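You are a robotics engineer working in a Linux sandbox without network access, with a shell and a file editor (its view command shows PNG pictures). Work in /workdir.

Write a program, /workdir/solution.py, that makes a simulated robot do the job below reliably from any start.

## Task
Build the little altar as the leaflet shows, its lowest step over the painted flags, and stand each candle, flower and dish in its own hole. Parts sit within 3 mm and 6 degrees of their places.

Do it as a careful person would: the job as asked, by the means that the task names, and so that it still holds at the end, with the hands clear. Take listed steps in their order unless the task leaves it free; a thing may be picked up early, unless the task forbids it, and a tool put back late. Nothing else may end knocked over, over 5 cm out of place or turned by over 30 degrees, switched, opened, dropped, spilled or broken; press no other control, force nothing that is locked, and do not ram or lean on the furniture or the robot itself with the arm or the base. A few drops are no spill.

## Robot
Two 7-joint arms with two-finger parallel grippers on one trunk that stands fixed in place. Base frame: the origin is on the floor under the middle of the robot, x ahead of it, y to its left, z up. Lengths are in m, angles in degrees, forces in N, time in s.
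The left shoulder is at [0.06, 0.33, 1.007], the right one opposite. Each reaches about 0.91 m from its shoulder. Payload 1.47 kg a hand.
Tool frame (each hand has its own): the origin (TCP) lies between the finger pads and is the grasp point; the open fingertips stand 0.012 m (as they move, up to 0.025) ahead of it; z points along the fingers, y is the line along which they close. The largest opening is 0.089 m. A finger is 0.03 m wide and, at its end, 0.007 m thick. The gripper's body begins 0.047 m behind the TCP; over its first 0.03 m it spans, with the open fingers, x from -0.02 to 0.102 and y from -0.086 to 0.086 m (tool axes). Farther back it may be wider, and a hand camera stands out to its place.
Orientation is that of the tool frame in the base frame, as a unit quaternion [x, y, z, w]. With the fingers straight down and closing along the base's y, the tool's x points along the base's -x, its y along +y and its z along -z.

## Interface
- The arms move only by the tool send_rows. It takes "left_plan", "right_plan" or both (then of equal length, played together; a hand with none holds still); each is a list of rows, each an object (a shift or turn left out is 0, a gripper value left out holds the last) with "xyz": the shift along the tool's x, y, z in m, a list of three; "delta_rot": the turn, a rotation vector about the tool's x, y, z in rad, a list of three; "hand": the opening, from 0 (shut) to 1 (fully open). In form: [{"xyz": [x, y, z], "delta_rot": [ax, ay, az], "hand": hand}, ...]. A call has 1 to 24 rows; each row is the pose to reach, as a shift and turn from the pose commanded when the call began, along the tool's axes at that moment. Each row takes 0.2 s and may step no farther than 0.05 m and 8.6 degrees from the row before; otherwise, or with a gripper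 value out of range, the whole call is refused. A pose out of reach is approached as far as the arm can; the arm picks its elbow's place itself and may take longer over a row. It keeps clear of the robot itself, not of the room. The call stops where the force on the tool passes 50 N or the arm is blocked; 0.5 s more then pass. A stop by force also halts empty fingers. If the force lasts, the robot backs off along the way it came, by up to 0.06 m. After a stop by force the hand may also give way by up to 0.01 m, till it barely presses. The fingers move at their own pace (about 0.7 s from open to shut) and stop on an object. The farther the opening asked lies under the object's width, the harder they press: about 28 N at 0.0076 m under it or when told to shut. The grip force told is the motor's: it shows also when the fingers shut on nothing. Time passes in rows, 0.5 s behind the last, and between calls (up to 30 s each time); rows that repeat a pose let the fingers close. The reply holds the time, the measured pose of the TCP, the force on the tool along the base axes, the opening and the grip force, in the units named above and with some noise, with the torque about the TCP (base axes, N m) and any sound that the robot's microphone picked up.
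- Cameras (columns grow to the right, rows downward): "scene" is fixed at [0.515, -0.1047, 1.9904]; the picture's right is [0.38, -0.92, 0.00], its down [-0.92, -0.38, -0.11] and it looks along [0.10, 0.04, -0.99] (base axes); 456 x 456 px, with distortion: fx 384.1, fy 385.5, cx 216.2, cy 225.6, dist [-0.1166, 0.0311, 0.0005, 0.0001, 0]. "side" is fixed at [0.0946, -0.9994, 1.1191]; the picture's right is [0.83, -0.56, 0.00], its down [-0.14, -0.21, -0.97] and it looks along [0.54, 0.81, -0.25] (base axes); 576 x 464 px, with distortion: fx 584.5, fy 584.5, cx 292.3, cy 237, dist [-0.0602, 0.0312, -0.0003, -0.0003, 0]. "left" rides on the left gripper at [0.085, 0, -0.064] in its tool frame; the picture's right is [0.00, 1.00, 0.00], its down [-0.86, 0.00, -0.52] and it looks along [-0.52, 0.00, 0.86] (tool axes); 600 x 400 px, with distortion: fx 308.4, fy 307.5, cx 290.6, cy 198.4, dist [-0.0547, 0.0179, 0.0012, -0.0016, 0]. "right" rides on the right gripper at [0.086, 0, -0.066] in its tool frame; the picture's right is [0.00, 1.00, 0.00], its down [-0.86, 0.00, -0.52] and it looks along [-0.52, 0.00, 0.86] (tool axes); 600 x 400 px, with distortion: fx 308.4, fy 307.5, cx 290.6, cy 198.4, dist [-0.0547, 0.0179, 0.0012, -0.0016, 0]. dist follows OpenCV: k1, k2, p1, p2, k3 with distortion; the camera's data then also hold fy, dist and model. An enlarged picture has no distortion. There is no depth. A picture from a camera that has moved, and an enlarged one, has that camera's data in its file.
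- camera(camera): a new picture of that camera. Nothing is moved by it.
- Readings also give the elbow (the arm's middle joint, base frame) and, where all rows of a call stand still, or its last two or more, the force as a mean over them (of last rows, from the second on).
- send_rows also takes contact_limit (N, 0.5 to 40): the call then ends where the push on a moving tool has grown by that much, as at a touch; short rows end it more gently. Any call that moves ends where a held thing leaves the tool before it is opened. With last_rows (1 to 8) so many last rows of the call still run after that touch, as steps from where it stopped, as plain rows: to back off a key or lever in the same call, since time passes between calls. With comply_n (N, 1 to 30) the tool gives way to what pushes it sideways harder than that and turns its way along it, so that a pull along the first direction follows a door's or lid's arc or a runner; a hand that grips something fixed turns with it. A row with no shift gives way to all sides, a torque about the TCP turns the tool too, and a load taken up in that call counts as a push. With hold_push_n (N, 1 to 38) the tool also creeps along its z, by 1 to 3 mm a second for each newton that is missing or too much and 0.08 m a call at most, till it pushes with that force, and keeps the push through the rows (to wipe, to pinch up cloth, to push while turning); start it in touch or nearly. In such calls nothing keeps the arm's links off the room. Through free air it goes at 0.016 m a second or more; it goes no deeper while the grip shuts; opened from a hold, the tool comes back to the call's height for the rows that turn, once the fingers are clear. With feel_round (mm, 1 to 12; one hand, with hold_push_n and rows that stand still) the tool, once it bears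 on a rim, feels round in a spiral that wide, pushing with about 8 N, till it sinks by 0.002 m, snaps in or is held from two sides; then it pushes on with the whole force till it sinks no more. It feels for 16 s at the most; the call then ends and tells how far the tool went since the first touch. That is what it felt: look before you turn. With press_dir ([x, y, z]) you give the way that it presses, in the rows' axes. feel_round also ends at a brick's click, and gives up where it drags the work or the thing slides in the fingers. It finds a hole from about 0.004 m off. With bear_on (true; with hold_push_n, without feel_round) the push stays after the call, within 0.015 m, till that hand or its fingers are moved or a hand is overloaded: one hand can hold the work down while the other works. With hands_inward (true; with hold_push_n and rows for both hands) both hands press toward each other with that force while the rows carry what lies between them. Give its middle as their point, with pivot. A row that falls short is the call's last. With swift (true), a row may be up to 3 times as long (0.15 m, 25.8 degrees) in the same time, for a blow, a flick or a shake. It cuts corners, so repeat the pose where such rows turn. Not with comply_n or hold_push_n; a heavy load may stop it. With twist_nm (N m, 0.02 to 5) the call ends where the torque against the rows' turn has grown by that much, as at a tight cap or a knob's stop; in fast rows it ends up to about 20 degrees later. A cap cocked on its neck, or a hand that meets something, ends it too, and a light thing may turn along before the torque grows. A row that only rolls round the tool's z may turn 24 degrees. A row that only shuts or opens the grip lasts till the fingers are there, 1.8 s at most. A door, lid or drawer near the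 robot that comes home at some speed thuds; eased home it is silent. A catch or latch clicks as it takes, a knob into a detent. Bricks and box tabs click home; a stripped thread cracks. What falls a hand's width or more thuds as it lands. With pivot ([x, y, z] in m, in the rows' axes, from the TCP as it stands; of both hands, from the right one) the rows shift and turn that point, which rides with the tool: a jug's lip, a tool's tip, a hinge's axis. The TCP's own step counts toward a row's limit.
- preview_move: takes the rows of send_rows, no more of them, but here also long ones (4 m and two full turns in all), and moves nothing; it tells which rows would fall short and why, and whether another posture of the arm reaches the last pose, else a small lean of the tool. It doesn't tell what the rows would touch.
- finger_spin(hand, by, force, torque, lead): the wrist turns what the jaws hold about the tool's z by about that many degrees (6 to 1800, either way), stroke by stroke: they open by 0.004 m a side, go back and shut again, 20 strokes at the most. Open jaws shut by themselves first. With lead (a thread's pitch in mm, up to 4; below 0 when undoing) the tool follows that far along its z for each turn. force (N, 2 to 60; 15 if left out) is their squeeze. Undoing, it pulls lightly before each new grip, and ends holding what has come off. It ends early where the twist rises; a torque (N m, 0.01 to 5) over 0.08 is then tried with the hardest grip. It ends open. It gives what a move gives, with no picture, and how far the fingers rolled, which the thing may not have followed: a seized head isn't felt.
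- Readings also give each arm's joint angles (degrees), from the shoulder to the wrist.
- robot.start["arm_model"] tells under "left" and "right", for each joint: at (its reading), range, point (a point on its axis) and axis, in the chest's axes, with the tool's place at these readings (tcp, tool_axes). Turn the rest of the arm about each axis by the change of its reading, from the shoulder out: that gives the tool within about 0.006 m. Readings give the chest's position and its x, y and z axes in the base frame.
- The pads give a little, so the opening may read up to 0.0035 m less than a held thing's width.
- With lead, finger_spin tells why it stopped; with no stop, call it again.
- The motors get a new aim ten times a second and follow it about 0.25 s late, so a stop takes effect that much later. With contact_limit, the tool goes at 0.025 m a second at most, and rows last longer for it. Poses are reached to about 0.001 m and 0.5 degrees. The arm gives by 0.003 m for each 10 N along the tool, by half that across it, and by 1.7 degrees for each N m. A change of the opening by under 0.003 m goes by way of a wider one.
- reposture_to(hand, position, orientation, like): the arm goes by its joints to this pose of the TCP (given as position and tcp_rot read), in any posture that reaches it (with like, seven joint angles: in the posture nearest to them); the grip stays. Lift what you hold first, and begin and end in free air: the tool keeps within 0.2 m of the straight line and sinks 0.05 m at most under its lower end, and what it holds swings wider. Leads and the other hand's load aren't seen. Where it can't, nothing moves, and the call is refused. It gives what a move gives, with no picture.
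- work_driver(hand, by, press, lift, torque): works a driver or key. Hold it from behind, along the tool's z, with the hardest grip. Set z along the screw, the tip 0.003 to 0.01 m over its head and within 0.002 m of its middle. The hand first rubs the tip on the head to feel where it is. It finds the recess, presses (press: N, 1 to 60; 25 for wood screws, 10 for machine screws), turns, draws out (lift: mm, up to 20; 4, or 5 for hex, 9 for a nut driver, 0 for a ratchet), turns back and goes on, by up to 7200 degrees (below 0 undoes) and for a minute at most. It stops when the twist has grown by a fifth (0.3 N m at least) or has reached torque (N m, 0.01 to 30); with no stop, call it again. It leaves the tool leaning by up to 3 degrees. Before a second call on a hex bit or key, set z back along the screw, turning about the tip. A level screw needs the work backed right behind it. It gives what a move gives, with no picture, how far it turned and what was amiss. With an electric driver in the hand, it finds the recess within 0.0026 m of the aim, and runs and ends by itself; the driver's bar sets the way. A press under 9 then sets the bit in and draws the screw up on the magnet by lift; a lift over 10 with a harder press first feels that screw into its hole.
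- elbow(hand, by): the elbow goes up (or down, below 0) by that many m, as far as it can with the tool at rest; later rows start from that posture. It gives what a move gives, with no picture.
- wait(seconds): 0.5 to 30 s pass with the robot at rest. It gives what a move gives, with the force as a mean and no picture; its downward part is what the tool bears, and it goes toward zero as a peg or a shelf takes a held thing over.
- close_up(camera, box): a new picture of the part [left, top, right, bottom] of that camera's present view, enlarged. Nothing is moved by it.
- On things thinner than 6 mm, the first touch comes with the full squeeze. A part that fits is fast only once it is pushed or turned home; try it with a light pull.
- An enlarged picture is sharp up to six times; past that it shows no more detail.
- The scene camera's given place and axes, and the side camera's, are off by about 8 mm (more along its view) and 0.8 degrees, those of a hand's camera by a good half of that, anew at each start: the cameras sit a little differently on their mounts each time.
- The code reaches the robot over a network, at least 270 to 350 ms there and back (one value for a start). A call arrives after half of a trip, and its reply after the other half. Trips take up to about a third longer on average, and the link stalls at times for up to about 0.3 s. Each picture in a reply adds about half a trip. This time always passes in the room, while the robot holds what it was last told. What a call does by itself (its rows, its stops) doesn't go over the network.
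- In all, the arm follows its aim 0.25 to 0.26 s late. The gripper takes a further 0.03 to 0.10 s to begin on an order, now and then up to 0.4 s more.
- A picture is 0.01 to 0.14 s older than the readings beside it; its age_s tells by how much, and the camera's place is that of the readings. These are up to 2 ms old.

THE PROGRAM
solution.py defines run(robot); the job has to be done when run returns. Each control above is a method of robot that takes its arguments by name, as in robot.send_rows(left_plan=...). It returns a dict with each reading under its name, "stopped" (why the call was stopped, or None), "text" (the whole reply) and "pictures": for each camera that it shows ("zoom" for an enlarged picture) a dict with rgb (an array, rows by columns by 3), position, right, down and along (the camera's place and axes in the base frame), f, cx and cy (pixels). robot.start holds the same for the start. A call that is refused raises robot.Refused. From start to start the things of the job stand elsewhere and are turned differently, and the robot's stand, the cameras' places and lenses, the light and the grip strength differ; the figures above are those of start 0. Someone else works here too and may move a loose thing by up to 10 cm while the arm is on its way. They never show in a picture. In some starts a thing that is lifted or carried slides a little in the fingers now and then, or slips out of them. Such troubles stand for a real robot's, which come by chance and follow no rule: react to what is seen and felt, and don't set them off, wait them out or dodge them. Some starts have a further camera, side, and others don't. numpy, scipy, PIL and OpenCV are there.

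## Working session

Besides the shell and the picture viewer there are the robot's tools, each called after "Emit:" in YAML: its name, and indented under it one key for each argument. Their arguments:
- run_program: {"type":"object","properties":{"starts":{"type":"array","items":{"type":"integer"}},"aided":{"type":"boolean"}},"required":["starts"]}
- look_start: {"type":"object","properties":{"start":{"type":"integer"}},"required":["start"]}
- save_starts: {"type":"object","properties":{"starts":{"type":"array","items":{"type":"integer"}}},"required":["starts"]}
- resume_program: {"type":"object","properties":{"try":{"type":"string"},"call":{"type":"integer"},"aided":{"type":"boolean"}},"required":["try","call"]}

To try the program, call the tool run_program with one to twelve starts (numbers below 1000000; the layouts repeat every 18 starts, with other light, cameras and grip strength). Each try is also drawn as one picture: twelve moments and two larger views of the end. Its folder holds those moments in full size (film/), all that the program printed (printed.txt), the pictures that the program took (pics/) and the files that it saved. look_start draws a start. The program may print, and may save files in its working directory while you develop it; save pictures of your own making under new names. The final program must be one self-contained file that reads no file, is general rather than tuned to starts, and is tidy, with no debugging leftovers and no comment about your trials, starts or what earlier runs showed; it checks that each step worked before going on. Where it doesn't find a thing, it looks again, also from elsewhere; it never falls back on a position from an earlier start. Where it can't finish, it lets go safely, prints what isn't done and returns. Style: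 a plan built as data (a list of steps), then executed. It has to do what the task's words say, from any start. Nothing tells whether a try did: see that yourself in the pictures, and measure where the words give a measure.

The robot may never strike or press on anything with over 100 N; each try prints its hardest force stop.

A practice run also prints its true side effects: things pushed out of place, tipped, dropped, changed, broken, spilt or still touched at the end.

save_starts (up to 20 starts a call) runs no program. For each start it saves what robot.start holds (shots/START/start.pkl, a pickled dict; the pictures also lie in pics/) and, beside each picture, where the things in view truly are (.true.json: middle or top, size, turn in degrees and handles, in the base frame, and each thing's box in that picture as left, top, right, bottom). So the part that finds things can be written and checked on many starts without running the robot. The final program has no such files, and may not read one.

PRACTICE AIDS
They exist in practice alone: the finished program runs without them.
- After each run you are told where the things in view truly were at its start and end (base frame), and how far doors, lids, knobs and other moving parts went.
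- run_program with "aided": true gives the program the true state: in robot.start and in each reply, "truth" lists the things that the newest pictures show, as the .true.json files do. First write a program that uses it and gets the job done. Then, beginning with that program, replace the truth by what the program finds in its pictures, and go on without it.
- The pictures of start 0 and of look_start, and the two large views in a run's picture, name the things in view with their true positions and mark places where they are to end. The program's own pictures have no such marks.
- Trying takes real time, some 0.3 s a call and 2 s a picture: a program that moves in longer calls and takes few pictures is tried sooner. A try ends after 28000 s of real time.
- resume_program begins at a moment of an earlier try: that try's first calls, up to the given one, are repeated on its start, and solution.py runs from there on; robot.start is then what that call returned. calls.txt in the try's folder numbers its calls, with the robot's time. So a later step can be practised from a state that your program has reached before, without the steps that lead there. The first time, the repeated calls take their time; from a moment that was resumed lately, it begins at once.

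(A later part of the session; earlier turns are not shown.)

```bash
cd /workdir; cat src/g_world.py src/h_sight.py
```

```text
# ---------------------------------------------------------------- the hands among the things

TABLE_HEIGHT = 0.74        # a first guess; the survey measures it
WORKSPACE = np.array([0.73, 0.0, TABLE_HEIGHT])
HOME = {hand: pose(tool_axes(0, 10), (0.42, 0.42 * SIGN[hand], 1.05)) for hand in HANDS}

# How far a part goes into or onto what carries it, and what that is.
DEPTH = {kind: (8 if "step" in kind else {"side": 18, "bowl": 6, "pot": 6}.get(kind, 12)) * MM for kind in SHAPES}
CARRIER = {"side": "base", "purple step": "side", "orange step": "side", "pink step": "side",
           "cross": "pink step", "marigold": "pink step", "post": "pink step", "arch": "post",
           "candle": "orange step", "bowl": "purple step", "pot": "purple step"}


@dataclass(frozen=True)
class Slot:
    """A place on the altar: mm from the table under the base's middle; the painted flags are toward -x."""
    colour: str
    kind: str
    place: tuple

    def __str__(self):
        return f"{Part(self.colour, self.kind)} at {self.place}"


def patch(point, radius):
    """The corners of a level square round a point."""
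    return point + np.c_[rectangle(radius, radius), np.zeros(4)]


class World:
    """Where the parts and the hands are, and moves and pictures that take account of them."""

    def __init__(self, robot):
        self.arms = Arms(robot)
        self.cameras = {"left": Camera(), "right": Camera(), "scene": Camera(2 * Camera().doubt)}
        self.lenses = {name: View(robot.start["pictures"][name], self.cameras[name]) for name in self.cameras}
        self.eyes = {hand: inverse(self.arms.tool(hand)) @ self.lenses[hand].given for hand in HANDS}
        self.table = self.base = None
        self.parts, self.lost, self.mounted = [], [], {}
        self.held = None       # the transfer of the part that is in a hand
        self.setbacks, self.dice = 0, np.random.default_rng(0)

    @property
    def altar(self):
        return [self.base, *self.mounted.values()]

    @property
    def loose(self):
        return [part for part in self.parts if part not in self.altar]

    def seat(self, slot):
        return self.base.pose @ pose(None, np.array(slot.place) * MM)

    def others(self, *parts):
        return [part for part in self.parts if part not in parts]

    def obstacles(self, *but):
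        return Obstacles(self.table, self.others(*but))

    def busy(self, hand):
        return self.held is not None and self.held.hand == hand

    def whim(self):
        """A bit of chance in a choice of viewpoints, so that a step that is tried again sees things anew."""
        return 0.25 * min(self.setbacks, 2) * self.dice.normal()

    def lose(self, part):
        self.parts.remove(part)
        self.lost.append(part)

    def follow(self):
        """Brings the held part along with its hand, and notices when it has slipped out."""
        held = self.held
        if held:
            held.part.pose = self.arms.tool(held.hand) @ held.in_hand
            if self.arms.opening(held.hand) < held.grasp.width - 5 * MM:
                self.held = None
                self.lose(held.part)
                raise Trouble(f"the {held.part} slipped out of the fingers")

    def lens(self, name):
        """A camera's whole view as it is now, without a picture."""
        lens = self.lenses[name]
        if name in HANDS:
            lens.given = self.arms.tool(name) @ self.eyes[name]
        return lens

    def shoot(self, names, points=None, margin=0.015):
        """Lets the arms come to rest and takes these cameras' pictures, enlarged to hold the points and a margin."""
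        self.arms.call("wait", seconds=0.5)
        self.follow()
        blockers = [(gripper_solid(self.arms.opening(hand)), self.arms.tool(hand)) for hand in HANDS]
        views = []
        for name in names:
            lens = self.lens(name)
            low, high = np.zeros(2), lens.size - 1.0
            if points is not None:
                pixels, depth = lens.project(points)
                spare = (margin * lens.f / depth)[:, None]
                low, high = np.clip((pixels - spare).min(0), low, high), np.clip((pixels + spare).max(0), low, high)
            half = np.clip(((high - low) / lens.size).max(), 1 / 5, 0.99) * lens.size / 2
            middle = np.clip((low + high) / 2, half, lens.size - half)
            reply = self.arms.call("close_up", camera=name, box=np.r_[middle - half, middle + half].tolist())
            views.append(View(reply["pictures"]["zoom"], self.cameras[name], blockers))
        return views

    def vantages(self, hand, point, leans, distances):
        """The tool poses within reach that have a point in the middle of the hand's picture, with their strain."""
        eye, found = self.eyes[hand], []
        for yaw, lean, distance in itertools.product(range(-180, 180, 15), leans, distances):
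            axes = tool_axes(yaw, lean)
            T = pose(axes, point - axes @ (eye[:3, 3] + distance * eye[:3, 2]))
            found.append((Posture(hand, T).strain, T))
        return [(strain, T) for strain, T in found if strain < 6]

    def way(self, hand, goal, opening, start=None):
        """A route for a hand and its load, and how near it comes to the other arm."""
        start = self.arms.aims[hand] if start is None else start
        part = self.held.part if self.busy(hand) else None
        load = part and apply(self.held.in_hand, part.shape.cloud)
        way = self.obstacles(part).route(hand, start, goal, opening, load) if self.table else [start, goal, goal]
        other = arm_balls(OTHER[hand], self.arms.tool(OTHER[hand]))
        poses = [T for A, B in zip([start] + way, way) for T in between(hand, A, B, 0.04, 15)]
        return way, min(arms_apart(arm_balls(hand, T), other) for T in poses)

    def travel(self, hand, goal, opening=None):
        """Goes up, over and down to a pose; the way down ends at a touch."""
        homeward = goal is HOME[hand]
        if self.arms.twisted(hand) and not homeward and not self.busy(hand):
            self.go_home(hand)
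        way, apart = self.way(hand, goal, max(self.arms.opening(hand), opening or 0))
        if apart < 10 * MM and not homeward and not self.busy(OTHER[hand]):
            self.go_home(OTHER[hand])
        self.move(hand, way[:1], 0.015)
        self.move(hand, way[1:-1], 0.03 if self.busy(hand) else 0.045, opening=opening)
        if way[-2][2, 3] > goal[2, 3] + 2 * MM:
            self.move(hand, [goal], 5 * MM, contact_limit=7)

    def move(self, hand, way, shift, degrees=7.0, **options):
        """Moves through some poses; a stop short of the last is a trouble."""
        error = difference(way[0], self.arms.aims[hand])
        if len(way) > 1 or np.linalg.norm(error[:3]) > 1 * MM or np.linalg.norm(error[3:]) > 0.5 * DEG:
            stopped = self.arms.move(hand, way, shift, degrees, **options)
            self.follow()
            if stopped and np.linalg.norm(difference(way[-1], self.arms.tool(hand))[:3]) > 3 * MM:
                raise Trouble(f"the {hand} hand was stopped: {stopped}")

    def go_home(self, hand):
        self.travel(hand, HOME[hand])
        if self.arms.twisted(hand):
            self.arms.reposture(hand, HOME[hand])

    def look_round(self, hand, point, count, radius=None):
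        """Pictures of a place from straight above and from as many different sides as the hand can reach."""
        choice = [(strain, T) for strain, T in self.vantages(hand, point, (-5, 10, 31, 42), (0.30, 0.35, 0.40))
                  if T[2, 3] > point[2] + 0.17]
        if self.table:
            obstacles, other = self.obstacles(), arm_balls(OTHER[hand], self.arms.tool(OTHER[hand]))
            choice = [(strain + 3 * self.whim(), T) for strain, T in choice
                      if obstacles.gaps(T, FULL_OPENING).min() > 25 * MM and arms_apart(arm_balls(hand, T), other) > 25 * MM]
        chosen = []
        while choice and len(chosen) < count:
            def merit(strain, T):
                sight = T[:3, :3] @ self.eyes[hand][:3, 2]
                if not chosen:
                    return 5 * T[2, 3] - 10 * sight[2] - 0.3 * strain
                apart = [np.linalg.norm(difference(T, B)[3:]) / 3
                         + np.linalg.norm(sight - B[:3, :3] @ self.eyes[hand][:3, 2]) for B in chosen]
                return min(apart) - 0.1 * strain
            chosen.append(max(choice, key=lambda option: merit(*option))[1])
        views = {}
        for index in np.argsort([Posture(hand, T).joints[6] for T in chosen]):
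            self.travel(hand, chosen[index], FULL_OPENING)
            views[index] = self.shoot([hand], None if radius is None else patch(point, radius))[0]
        return [views[index] for index in sorted(views)]

    def watch(self, hand, point, probes):
        """Brings the other hand's camera to where it sees the probes from the side; names the cameras that see them."""
        watcher, tool = OTHER[hand], self.arms.tool(hand)
        own = unit((point - (tool @ self.eyes[hand])[:3, 3])[:2])
        solids = [(p.shape, p.pose) for p in self.parts] + [(gripper_solid(self.arms.opening(hand)), tool)]
        balls, obstacles, options = arm_balls(hand, tool), self.obstacles(), []
        for strain, T in self.vantages(watcher, point, (-32, -22, -12, 0), (0.25, 0.30, 0.36, 0.43)):
            eye = (T @ self.eyes[watcher])[:3, 3]
            sight, distance = unit(point - eye), np.linalg.norm(point - eye)
            if arms_apart(arm_balls(watcher, T), balls) > 25 * MM and obstacles.gaps(T, FULL_OPENING).min() > 20 * MM:
                rays, length = unit(probes - eye), np.linalg.norm(probes - eye, axis=1)
                hit = np.min([solid.first_hit(apply(inverse(P), eye), rays @ P[:3, :3]) for solid, P in solids], axis=0)
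                aside = sight[0] * own[1] - sight[1] * own[0]
                cost = 3 * (hit < length - 12 * MM).mean() - 2 * aside ** 2 + 3 * distance + 0.15 * strain
                options.append((cost + self.whim(), T))
        for _, T in sorted(options, key=lambda option: option[0])[:12]:
            direct = not self.arms.twisted(watcher) and self.way(watcher, T, FULL_OPENING)[1] > 12 * MM
            if direct or self.way(watcher, T, FULL_OPENING, HOME[watcher])[1] > 12 * MM:
                if not direct:
                    self.go_home(watcher)
                self.travel(watcher, T, FULL_OPENING)
                return hand, watcher
        return (hand,)


# ---------------------------------------------------------------- keeping track of the parts

# The kit, in the order in which it is looked for: colour, kind, number, height as laid out (mm).
KIT = [("brown", "base", 1, 0), ("purple", "purple step", 1, 12), ("pink", "pink step", 1, 12),
       ("orange", "orange step", 1, 12), ("wood", "side", 2, 20), ("yellow", "marigold", 2, 16),
       ("green", "arch", 1, 0), ("green", "cross", 1, 16), ("blue", "candle", 2, 16), ("cream", "bowl", 2, 6),
       ("red", "pot", 1, 6), ("wood", "post", 2, 16), ("white", "candle", 2, 16)]
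SEEN = 0.33                # the least support with which a part counts as seen

# How the parts lie that have fallen over.
FALLEN = {"side": [about("x", 90), about("x", -90)], "arch": [about("y", 94.5)], "cross": [about("y", 94)],
          "marigold": [about("y", 82)], "post": [about("y", 90)], "candle": [about("y", 93.3)],
          "bowl": [about("y", 48)], "pot": [about("y", 48)]}


def spread(part, shift):
    """How far a resting part may be from where it is thought to be."""
    if part.fallen:
        return doubt(shift, 5)
    if "step" in part.kind:
        return doubt(shift, [1, 5, 3], part.pose[:3, :3])
    return doubt(shift, [0.005, 0.005, 3] if part.kind == "base" else [0.03, 0.03, 6])


def grip_spread(part, tool):
    """How far a held part may be from where it is thought to be: flat pads leave it three ways to move."""
    across, roll = (0.5, 1.0) if part.kind in ("marigold", "bowl", "pot") else (0.04, 1.0 if "step" in part.kind else 0.04)
    return doubt([2, across, 2], [roll, 2, roll if part.kind in ROUND else 0.04], tool[:3, :3])


class Sight(World):
    """Finds the parts and measures them again before they are touched."""

    def tour(self):
        """Pictures of the whole table: from the scene camera, and from both hands in turn."""
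        above = [self.shoot(["scene"], patch(WORKSPACE + [0, y, 0], 0.215))[0] for y in (0.3, -0.03, -0.36)]
        rounds = []
        for hand, y in (("right", -0.27), ("left", 0.17)):
            if not self.busy(hand):
                rounds.append(self.look_round(hand, WORKSPACE + [0.1 * self.whim(), y + 0.2 * self.whim(), 0.02], 5))
                self.go_home(hand)
        return above, [view for views in itertools.zip_longest(*rounds) for view in views if view]

    def survey(self):
        """Finds the whole kit, how the cameras sit and where the table is free."""
        for hand in HANDS:
            self.arms.reposture(hand, HOME[hand])
        above, close = self.tour()
        self.learn_table_colour(above + close)
        found, missing = [], []
        for colour, kind, _, height in KIT[:4]:
            rests, finds = resting(kind, TABLE_HEIGHT + height * MM, sunk=True), []
            for view in above + close[:4]:
                if view in above or not any(find.support > SEEN for find in finds):
                    finds += search(Part(colour, kind), [view], rests, found, doubt([9, 9, 3], [0.01, 0.01, 5]),
                                    WORKSPACE, 0.7, count=2)
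            if not any(find.support > SEEN for find in finds):
                raise Trouble(f"no {kind} is in sight")
            found.append(max(finds, key=lambda find: find.support))
            note(kind, round(found[-1].support, 2), found[-1].pose[:3, 3])  # DEV
        for _ in range(2):
            calibrate(above + close, found, lambda part: spread(part, 30))
        for colour, kind, number, height in KIT[4:]:
            rests = resting(kind, found[0].pose[2, 3] + height * MM, sunk=True)
            for _ in range(number):
                finds = search(Part(colour, kind), close, rests, found, doubt([6, 6, 4], [0.03, 0.03, 6]),
                               WORKSPACE, 0.7, scouts=4, count=3)
                note(colour, kind, [(round(find.support, 2), find.pose[:3, 3].round(3)) for find in finds[:2]])  # DEV
                if finds and finds[0].support > SEEN:
                    found.append(finds[0])
                else:
                    missing.append(Part(colour, kind, pose(None, WORKSPACE)))
        fit(above + close, [Body([part], spread(part, 8)) for part in found], found, 3 * MM, list(self.cameras.values()))
        note("survey", [(p.kind[:4], round(p.support, 2)) for p in found])  # DEV
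        self.base, self.parts, self.lost = found[0], found, missing
        self.table = Table(self.base.pose[2, 3], above + close, found)
        self.face_flags(close)

    def learn_table_colour(self, views):
        spots = np.stack(np.mgrid[-34:38, -120:110, :1], -1).reshape(-1, 3) * 5 * MM + WORKSPACE
        for camera in self.cameras.values():
            colours = []
            for view in (view for view in views if view.camera is camera):
                pixels = view.project(spots)[0]
                colours.append(sample(view.rgb, pixels)[view.contains(pixels) & ~view.hidden(spots, [])])
            camera.table_colour = commonest(np.vstack(colours))

    def face_flags(self, views):
        """Turns the base's frame so that its -x is toward the face with the painted flags."""
        painted = {}
        for side in (-1, 1):
            face = apply(self.base.pose, np.stack(np.mgrid[:1, -120:121:2, 6:18:2], -1).reshape(-1, 3) * MM
                         + [side * 0.105, 0, 0])
            for view in views:
                if unit(view.pose[:3, 3] - face.mean(0)) @ self.base.pose[:3, 0] * side > 0.15:
                    pixels = view.project(face)[0]
                    shown = view.contains(pixels) & ~view.hidden(face, self.others(self.base))
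                    logs = np.log(sample(view.rgb, pixels)[shown] / view.camera.table_colour + 0.1)
                    painted.setdefault(side, []).extend(np.ptp(logs, axis=1) > 0.35)
        share = {side: np.mean(painted[side]) if len(painted.get(side, ())) > 100 else 0.08 for side in (-1, 1)}
        note("flags", share)  # DEV
        if share[1] > share[-1]:
            self.base.pose = self.base.pose @ pose(about("z", 180))

    def refit(self, part, views):
        """Measures a loose part where it is thought to be; tells whether it is there."""
        trial = replace(part)
        covariance = doubt([4, 4, 1], 0.01) + spread(part, 0.1) / 4
        fit(views, [Body([trial], covariance)], self.others(part), 6 * MM)
        note("refit", part.kind, round(trial.support, 2), change(trial.pose, part.pose))  # DEV
        if trial.support > SEEN:
            part.pose, part.support = trial.pose, trial.support
        return trial.support > SEEN

    def altar_body(self, parts, shift=4, degrees=2):
        return Body(parts, doubt([shift, shift, 0.7], [0.01, 0.01, degrees]), self.altar)

    def refit_altar(self, views, reach=8 * MM):
        """Measures the altar where it is thought to be; tells whether it is there."""
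        body, before = self.altar_body(self.altar[:6]), [part.pose for part in self.altar]
        found = fit(views, [body], self.parts, reach)
        note("altar", round(support(found), 2), change(body.pose, body.prior))  # DEV
        if support(found) < SEEN:
            for part, T in zip(self.altar, before):
                part.pose = T
        return support(found) >= SEEN

    def rests(self, part):
        """The ways in which a part may have come to rest, in groups of one height and lean; likeliest first."""
        laid_out = next(height for _, kind, _, height in KIT if kind == part.kind)
        yield resting(part.kind, self.table.height + laid_out * MM, sunk=True)
        tops = [slot.place[2] + 8 for slot in self.mounted if "step" in slot.kind]
        for height in [0, 19] + tops if part is not self.base else []:
            for lean in FALLEN.get(part.kind, []):
                yield resting(part.kind, self.table.height + height * MM, lean)
            if height != laid_out:
                yield resting(part.kind, self.table.height + height * MM, sunk=True)

    def seek(self, part):
        """A part as it is found anew, first near its last place and then all over the table."""
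        free = [hand for hand in HANDS if not self.busy(hand)]
        for hand in free:
            self.go_home(hand)
        known = self.others(*self.altar) if part is self.base else self.parts
        for wide in (False, True):
            if wide:
                near, (above, close) = WORKSPACE, self.tour()
                views = close + above
            else:
                near = np.r_[part.middle[:2], self.table.height + 0.03]
                views = self.look_round(max(free, key=lambda hand: SIGN[hand] * near[1]), near, 4, 0.17)
            keep("seek", views, known)  # DEV
            best = replace(part, support=SEEN)
            for rests in self.rests(part):
                model = Part(part.colour, part.kind, rests[0], sunk=tilt(rests[0]) < 30)
                turns = doubt([6, 6, 5], 5) if "step" in part.kind else spread(model, [6, 6, 5])
                finds = search(model, views, rests, known, turns, near, 0.7 if wide else 0.22, scouts=4, count=3)
                note("seek", part, round(tilt(rests[0])), rests[0][2, 3].round(3), [(round(c.support, 2), c.middle.round(3)) for c in finds[:2]])  # DEV
                best = max([best] + finds, key=lambda find: find.support)
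                if best.support > 0.75:
                    break
            if best.support > SEEN:
                return best
        raise Trouble(f"the {part} isn't to be seen")

    def find_lost(self):
        while self.lost:
            self.parts.append(self.seek(self.lost[0]))
            del self.lost[0]

    def find_altar(self):
        found = nearest_alike("base", self.seek(self.base).pose, self.base.pose)
        self.altar_body([self.base]).move(difference(found, self.base.pose))

    def carriers(self, part):
        """The mounted parts that tell best where a part's seat is."""
        kinds = (CARRIER[part.kind],) + ("purple step", "orange step") * (part.kind == "pink step")
        return [other for other in self.altar if other.kind in kinds and other is not part]

    def gauge(self, slot, cameras):
        """Measures the held part and its seat side by side; tells whether the seat is there."""
        held, seat = self.held, self.seat(slot)
        part, others = held.part, self.others(held.part)
        views = self.shoot(cameras, np.vstack([part.cloud, apply(seat, part.shape.cloud), patch(seat[:3, 3], 0.035)]))
        tool, believed = self.arms.tool(held.hand), part.pose
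        covariance, shifts = grip_spread(part, tool), grid(tool[:3, 0], tool[:3, 2], 0.018, 1.5 * MM)
        swings = [tool @ pose(about("y", degrees)) @ held.in_hand for degrees in range(-30, 31, 3)]
        guessed = [lock_on(views, part, swings[first:first + 7], shifts, others) for first in (0, 7, 14)]
        scored = []
        for T in [believed] + guessed:
            trial = replace(part, pose=T)
            score = evidence(fit(views, [Body([trial], covariance)], others, 4 * MM))
            scored.append((score + 12, believed) if T is believed else (score, trial.pose))
            note("  trial", round(trial.support, 2), round(score), change(trial.pose, believed))  # DEV
        part.pose = max(scored, key=lambda entry: entry[0])[1]
        mounts = [view.slacken(*slack) for view, slack in zip(views, ((0.5, 0.15), (1.5, 0.3)))]
        bodies = [Body([part], covariance), self.altar_body(self.carriers(part))]
        found = fit(views, bodies, self.parts, 5 * MM, mounts)
        carried = support([contour for contour in found if contour.part is not part])
        note("gauge", round(part.support, 2), change(part.pose, believed), round(carried, 2), change(bodies[1].pose, bodies[1].prior))  # DEV
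        keep("gauge", views, self.parts)  # DEV
        if part.support > SEEN:
            held.in_hand = inverse(tool) @ part.pose
        self.follow()
        return carried > SEEN

    def sits(self, part, slot, views):
        """Whether the views show a part well within its slot's tolerance."""
        trial = replace(part, pose=nearest_alike(part.kind, self.seat(slot), part.pose), shaded=True)
        views = [copy.copy(view) for view in views]
        mounts = [view.slacken(1.0, 0.2) for view in views]
        bodies = [Body([trial], doubt([1.5, 1.5, 3], 2)), self.altar_body(self.carriers(part), 2, 1)]
        fit(views, bodies, self.others(part) + [trial], 5 * MM, mounts)
        error = difference(trial.pose, nearest_alike(part.kind, self.seat(slot), trial.pose))
        note("misfit", round(trial.support, 2), change(trial.pose, nearest_alike(part.kind, self.seat(slot), trial.pose)), part)  # DEV
        keep("misfit", views, self.others(part) + [trial])  # DEV
        return trial.support > 0.62 and np.linalg.norm(error[:3]) < 2.7 * MM and np.linalg.norm(error[3:]) < 5 * DEG
```

```bash
cd /workdir; cat src/i_job.py
```

```text
# ---------------------------------------------------------------- building

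FOOTED = ("purple step", "orange step", "pink step", "arch", "bowl", "pot")      # parts that stand on the bare table
DISHES = ("bowl", "pot")


class Builder(Sight):
    """Carries out the steps of the plan."""

    def take(self, part, target):
        """Looks at a part from just above and shuts the fingers on it, ready to bring it to target()."""
        for _ in range(4):
            transfer = plan_transfer(part, target(), self.obstacles(part))
            if transfer is None:
                raise Trouble(f"no way to hold the {part} is within reach")
            hand, wide = transfer.hand, transfer.grasp.wide
            note("take", part.kind, hand, round(transfer.cost, 1), describe(hand, transfer.pick), describe(hand, transfer.place))  # DEV
            over = shifted(transfer.pick @ pose(None, (0, 0, -0.05)), 0.02 * UP)
            self.travel(hand, self.obstacles().cleared(over, wide), wide)
            views = self.shoot([hand], part.cloud, 0.04)
            if part in self.altar and not self.refit_altar(views):
                self.find_altar()
            elif part not in self.altar and not self.refit(part, views):
                keep("lost", views, self.parts)  # DEV
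                self.lose(part)
                raise Trouble(f"the {part} isn't where it was")
            if alike(part, part.pose, transfer.origin, 3 * MM):
                break
        else:
            raise Trouble(f"the {part} doesn't stay where it is")
        measured = nearest_alike(part.kind, part.pose, transfer.origin)
        transfer.in_hand = inverse(transfer.pick) @ transfer.origin
        transfer.origin, transfer.pick = measured, measured @ inverse(transfer.in_hand)
        self.travel(hand, transfer.pick, wide)
        width = self.arms.grip(hand, 0)
        note("grip", width, self.arms.state[hand + "_contact_force"], change(self.arms.tool(hand), transfer.pick))  # DEV
        if abs(width - transfer.grasp.width) > 3.5 * MM:
            self.arms.grip(hand, wide)
            raise Trouble(f"the fingers shut to {width / MM:.0f} mm on the {part}")
        return transfer

    def lift(self, transfer):
        hand, part = transfer.hand, transfer.part
        self.held, part.sunk, part.shaded = transfer, False, True
        self.move(hand, [shifted(self.arms.aims[hand], (DEPTH[part.kind] + 0.012) * UP)], 4 * MM, contact_limit=20)

    def holding(self, target):
        """The tool's pose with which the held part is at target."""
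        held = self.held
        return nearest_alike(held.part.kind, target, held.place @ held.in_hand) @ inverse(held.in_hand)

    def gap(self, seated):
        """How far the hand stands over the pose at which its part would be seated."""
        self.follow()
        note("gap", change(self.arms.tool(self.held.hand), seated), self.arms.state[self.held.hand + "_contact_force"], self.arms.state["stopped"])  # DEV
        return self.arms.tool(self.held.hand)[2, 3] - seated[2, 3]

    def lower(self, seated, limit):
        """Goes straight down, to a touch of that force."""
        self.arms.move(self.held.hand, [shifted(seated, -0.012 * UP)], 2 * MM, contact_limit=limit)
        return self.gap(seated)

    def insert(self, seated, feel):
        """Lowers the held part into its hole, feeling round on the rim if asked to; tells whether it is in."""
        hand, depth = self.held.hand, DEPTH[self.held.part.kind]
        gap = self.lower(seated, 5)
        if feel and abs(gap - depth) < 2.5 * MM:
            aim = self.arms.aims[hand]
            self.arms.play(hand, [aim] * 4, hold_push_n=8, feel_round=3, press_dir=(-aim[2, :3]).tolist())
            note("feel")  # DEV
            gap = self.gap(seated)
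        if 1.5 * MM < gap < depth - 2 * MM:
            gap = self.lower(seated, 10)
        return -4 * MM < gap < 0.45 * depth

    def release(self, hand, rest=None):
        """Opens the fingers a little and draws them up till they are clear; a held part stays at rest."""
        if self.held:
            part, self.held = self.held.part, None
            part.pose, part.sunk, part.shaded = nearest_alike(part.kind, rest, part.pose), tilt(rest) < 30, False
        opening = self.arms.grip(hand, self.arms.opening(hand) + 9 * MM)
        self.move(hand, [self.obstacles().cleared(shifted(self.arms.aims[hand], 0.02 * UP), opening)], 8 * MM)

    def set_down(self, target):
        hand, seated = self.held.hand, self.holding(target)
        self.travel(hand, shifted(seated, (DEPTH[self.held.part.kind] + 0.008) * UP))
        self.insert(seated, feel=tilt(target) < 30 and self.held.part.kind not in FOOTED)
        self.release(hand, target)

    def put_back(self):
        self.held.place = self.held.pick
        self.set_down(self.held.origin)

    def park(self, part, swept=None, seat=None):
        """Sets a part down on a free spot: outside the swept cells, or such that it can go on to its seat."""
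        table, obstacles = self.table, self.obstacles(part)
        free = (table.room(self.others(part)) > 0.038) & (table.distance(~table.ground) > 0.028)
        if swept is not None:
            free &= table.distance(swept) > 0.038
        leans = [np.eye(3)] if part.kind in FOOTED and not (part.fallen and part.kind == "arch") else FALLEN[part.kind]
        rests = [rests[::1 + len(rests) // 10] for rests in (resting(part.kind, table.height, lean) for lean in leans)]
        spots = table.cells[::3, ::3][(free & (table.cells[..., 0] < 0.72))[::3, ::3]]
        spots = spots[np.argsort(np.linalg.norm(spots - part.middle[:2], axis=1) + spots[:, 0])]
        options, tried = [], []
        for spot in spots:
            if len(options) >= 4 or len(tried) >= 12:
                break
            targets = [shifted(T, np.r_[spot - apply(T, part.shape.middle)[:2], 0]) for T in itertools.chain(*rests)]
            targets = [T for T in targets if free[table.index(apply(T, part.shape.cloud))].all()]
            if targets and all(np.linalg.norm(spot - other) > 0.06 for other in tried):
                tried.append(spot)
                for T in targets:
                    plans = [plan_transfer(part, T, obstacles)]
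                    if plans[0] and seat is not None:
                        plans.append(plan_transfer(replace(part, pose=T), seat, obstacles))
                    if all(plans):
                        options.append((sum(plan.cost for plan in plans) + 8 * np.linalg.norm(spot - part.middle[:2]), T))
        if not options:
            raise Trouble(f"the {part} can't be brought to a better place")
        target = min(options, key=lambda option: option[0])[1]
        note("park", part.kind, target[:3, 3], heading(target))  # DEV
        self.lift(self.take(part, lambda: target))
        self.set_down(target)

    def fetch(self, slot):
        """Lifts the handiest part for a slot; one that has fallen comes first, and is laid ready if need be."""
        fitting = [part for part in self.loose if (part.colour, part.kind) == (slot.colour, slot.kind)]
        plans = [plan for plan in (plan_transfer(part, self.seat(slot), self.obstacles(part)) for part in fitting) if plan]
        if plans:
            part = min(plans, key=lambda plan: plan.cost - 20 * plan.part.fallen).part
        else:
            part = max(fitting, key=lambda part: part.fallen)
            if not part.fallen and part.kind not in FOOTED:
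                self.lose(part)
                raise Trouble(f"the {part} is out of reach")
            self.park(part, seat=self.seat(slot))
        self.lift(self.take(part, lambda: self.seat(slot)))

    def hover(self, slot):
        """The tool's pose with the held part over its seat; the lower steps keep clear of the riser behind them."""
        aside = 8 * MM * (slot.kind in ("purple step", "orange step"))
        return self.holding(self.seat(slot) @ pose(None, (-aside, 0, DEPTH[slot.kind] + 0.014)))

    def mount(self, slot):
        """Puts a part into its slot, and checks that it sits there."""
        if self.held and Posture(self.held.hand, self.hover(slot)).spare < 0:
            self.put_back()
        if not self.held:
            self.fetch(slot)
        hand, part, depth = self.held.hand, self.held.part, DEPTH[slot.kind]
        self.travel(hand, self.hover(slot))
        probes = np.vstack([part.cloud, apply(self.seat(slot), part.shape.cloud)])
        cameras = self.watch(hand, self.seat(slot)[:3, 3] + 0.02 * UP, probes[probes[:, 2] > self.seat(slot)[2, 3] - MM][::9])
        note("watch", cameras, describe(OTHER[hand], self.arms.tool(OTHER[hand])))  # DEV
        for attempt in range(3):
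            if not self.gauge(slot, cameras):
                self.travel(hand, shifted(self.held.pick, 0.08 * UP))
                self.find_altar()
                raise Trouble("the altar wasn't where it had been")
            seated = self.holding(self.seat(slot))
            self.move(hand, [self.hover(slot), shifted(seated, (depth + 0.012) * UP)], 6 * MM, 2.0)
            if self.insert(seated, feel=attempt > 0):
                break
            self.move(hand, [shifted(seated, (depth + 0.012) * UP), self.hover(slot)], 5 * MM)
        else:
            raise Trouble(f"the {part} won't go in")
        self.release(hand, self.seat(slot))
        points = np.vstack([part.cloud, patch(part.pose[:3, 3], 0.035)])
        self.mounted[slot] = part
        self.check(slot, self.shoot(cameras, points))

    def check(self, slot, views):
        """Makes sure that a slot's part sits in it, with a second look where these views leave a doubt."""
        part = self.mounted[slot]
        part.pose = nearest_alike(part.kind, self.seat(slot), part.pose)
        if not self.sits(part, slot, views):
            hand = "left" if slot.place[1] > 0 else "right"
            self.go_home(OTHER[hand])
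            if not self.sits(part, slot, self.look_round(hand, part.middle, 3, max(0.06, part.shape.radius))):
                del self.mounted[slot]
                self.lose(part)
                raise Trouble(f"the {part} doesn't sit in its place")

    def base_goal(self):
        """Where both hands reach all over the base: square at the table's near edge, with room at its sides."""
        room = self.table.room([part for part in self.loose if part.kind not in DISHES])
        options = []
        for y in np.arange(-0.16, 0.1, 0.005):
            column = self.table.ground[:, self.table.index(np.array([0, y]))[1]]
            edge = self.table.cells[column.argmax(), 0, 0]
            T = nearest_alike("base", pose(None, (edge + 0.112, y, self.table.height)), self.base.pose)
            beside = apply(T, self.base.shape.cloud[np.abs(self.base.shape.cloud[:, 0]) < 0.085])
            options.append((abs(y + 0.06) + 3 * max(0, 0.03 - room[self.table.index(beside)].min()), T))
        return min(options, key=lambda option: option[0])[1]

    def draw_base(self):
        """Slides the base within reach by its first side, after setting aside what lies in its way."""
        if self.held:
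            self.put_back()
        goal, handle = self.base_goal(), self.altar[1]
        note("goal", goal[:3, 3], change(goal, self.base.pose))  # DEV
        for _ in range(3):
            error = difference(goal, self.base.pose)
            if np.linalg.norm(error[:2]) < 9 * MM and abs(error[5]) < 3 * DEG:
                return
            skins = [apply(moved(self.base.pose, share * error), self.base.shape.skin) for share in np.linspace(0, 1, 12)]
            swept = self.table.near(skins, 4 * MM)
            distance = self.table.distance(swept)
            for part in self.loose:
                if (part.kind in DISHES or part.fallen) and distance[self.table.index(part.cloud)].min() < 0.02:
                    self.park(part, swept)
            hand = self.take(handle, lambda: goal @ inverse(self.base.pose) @ handle.pose).hand
            start = self.arms.aims[hand]
            self.arms.move(hand, [goal @ inverse(self.base.pose) @ start], 5 * MM, 1.0, contact_limit=20)
            reached = self.arms.tool(hand) @ inverse(start) @ self.base.pose
            reached = pose(about("z", heading(reached)), (*reached[:2, 3], self.base.pose[2, 3]))
            self.altar_body([self.base]).move(difference(reached, self.base.pose))
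            note("drawn", self.arms.state["stopped"], change(reached, goal))  # DEV
            self.release(hand)
            if not self.refit_altar(self.look_round(hand, self.base.middle, 2, 0.17), 15 * MM):
                self.find_altar()
        raise Trouble("the base doesn't come near")

    def inspect(self):
        """Looks the altar over; an offering that has left its hole since is put in again."""
        for slot in SLOTS:
            if slot not in self.mounted:
                self.mount(slot)
        views = []
        for hand in HANDS:
            self.go_home(OTHER[hand])
            views += self.look_round(hand, self.base.middle + 0.1 * UP, 2, 0.15)
        if not self.refit_altar(views):
            self.find_altar()
        for slot in SLOTS:
            if slot.kind not in CARRIER.values():
                self.check(slot, views)

    def withdraw(self):
        """Puts back what is still held and takes both hands clear."""
        if self.held:
            self.put_back()
        for hand in HANDS:
            self.go_home(hand)

    def attempt(self, action, *arguments):
        """Does one step, again after each trouble; tells the last trouble if it never works."""
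        for self.setbacks in range(6):
            try:
                if action != "withdraw":
                    self.find_lost()
                getattr(self, action)(*arguments)
                return None
            except (Trouble, ValueError) as error:
                trouble = error
                note("TROUBLE", trouble, "" if isinstance(error, Trouble) else traceback.format_exc())  # DEV
        return trouble


# ---------------------------------------------------------------- the job

PLAN = [
    ("survey",),
    ("mount", Slot("wood", "side", (0, -100, 22))),
    ("draw_base",),
    ("mount", Slot("wood", "side", (0, 100, 22))),
    ("mount", Slot("purple", "purple step", (-60, 0, 52))),
    ("mount", Slot("orange", "orange step", (0, 0, 82))),
    ("mount", Slot("pink", "pink step", (60, 0, 112))),
    ("mount", Slot("green", "cross", (60, 0, 120))),
    ("mount", Slot("yellow", "marigold", (60, -60, 120))),
    ("mount", Slot("yellow", "marigold", (60, 60, 120))),
    ("mount", Slot("wood", "post", (60, -118, 120))),
    ("mount", Slot("wood", "post", (60, 118, 120))),
    ("mount", Slot("green", "arch", (60, 0, 190))),
    ("mount", Slot("white", "candle", (0, -72, 90))),
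    ("mount", Slot("blue", "candle", (0, -24, 90))),
    ("mount", Slot("blue", "candle", (0, 24, 90))),
    ("mount", Slot("white", "candle", (0, 72, 90))),
    ("mount", Slot("red", "pot", (-60, 0, 60))),
    ("mount", Slot("cream", "bowl", (-60, -68, 60))),
    ("mount", Slot("cream", "bowl", (-60, 68, 60))),
    ("inspect",),
    ("withdraw",),
]
SLOTS = [step[1] for step in PLAN if step[0] == "mount"]


def run(robot):
    robot = recorded(robot)  # DEV
    builder = Builder(robot)
    for number, step in enumerate(PLAN):
        note("==", *step)  # DEV
        trouble = builder.attempt(*step)
        if trouble:
            builder.attempt("withdraw")
            print(f"Stopped, because {trouble}. Not done:")
            for undone in PLAN[number:-1]:
                print("  ", *undone)
            return
    print("The altar is built.")
```

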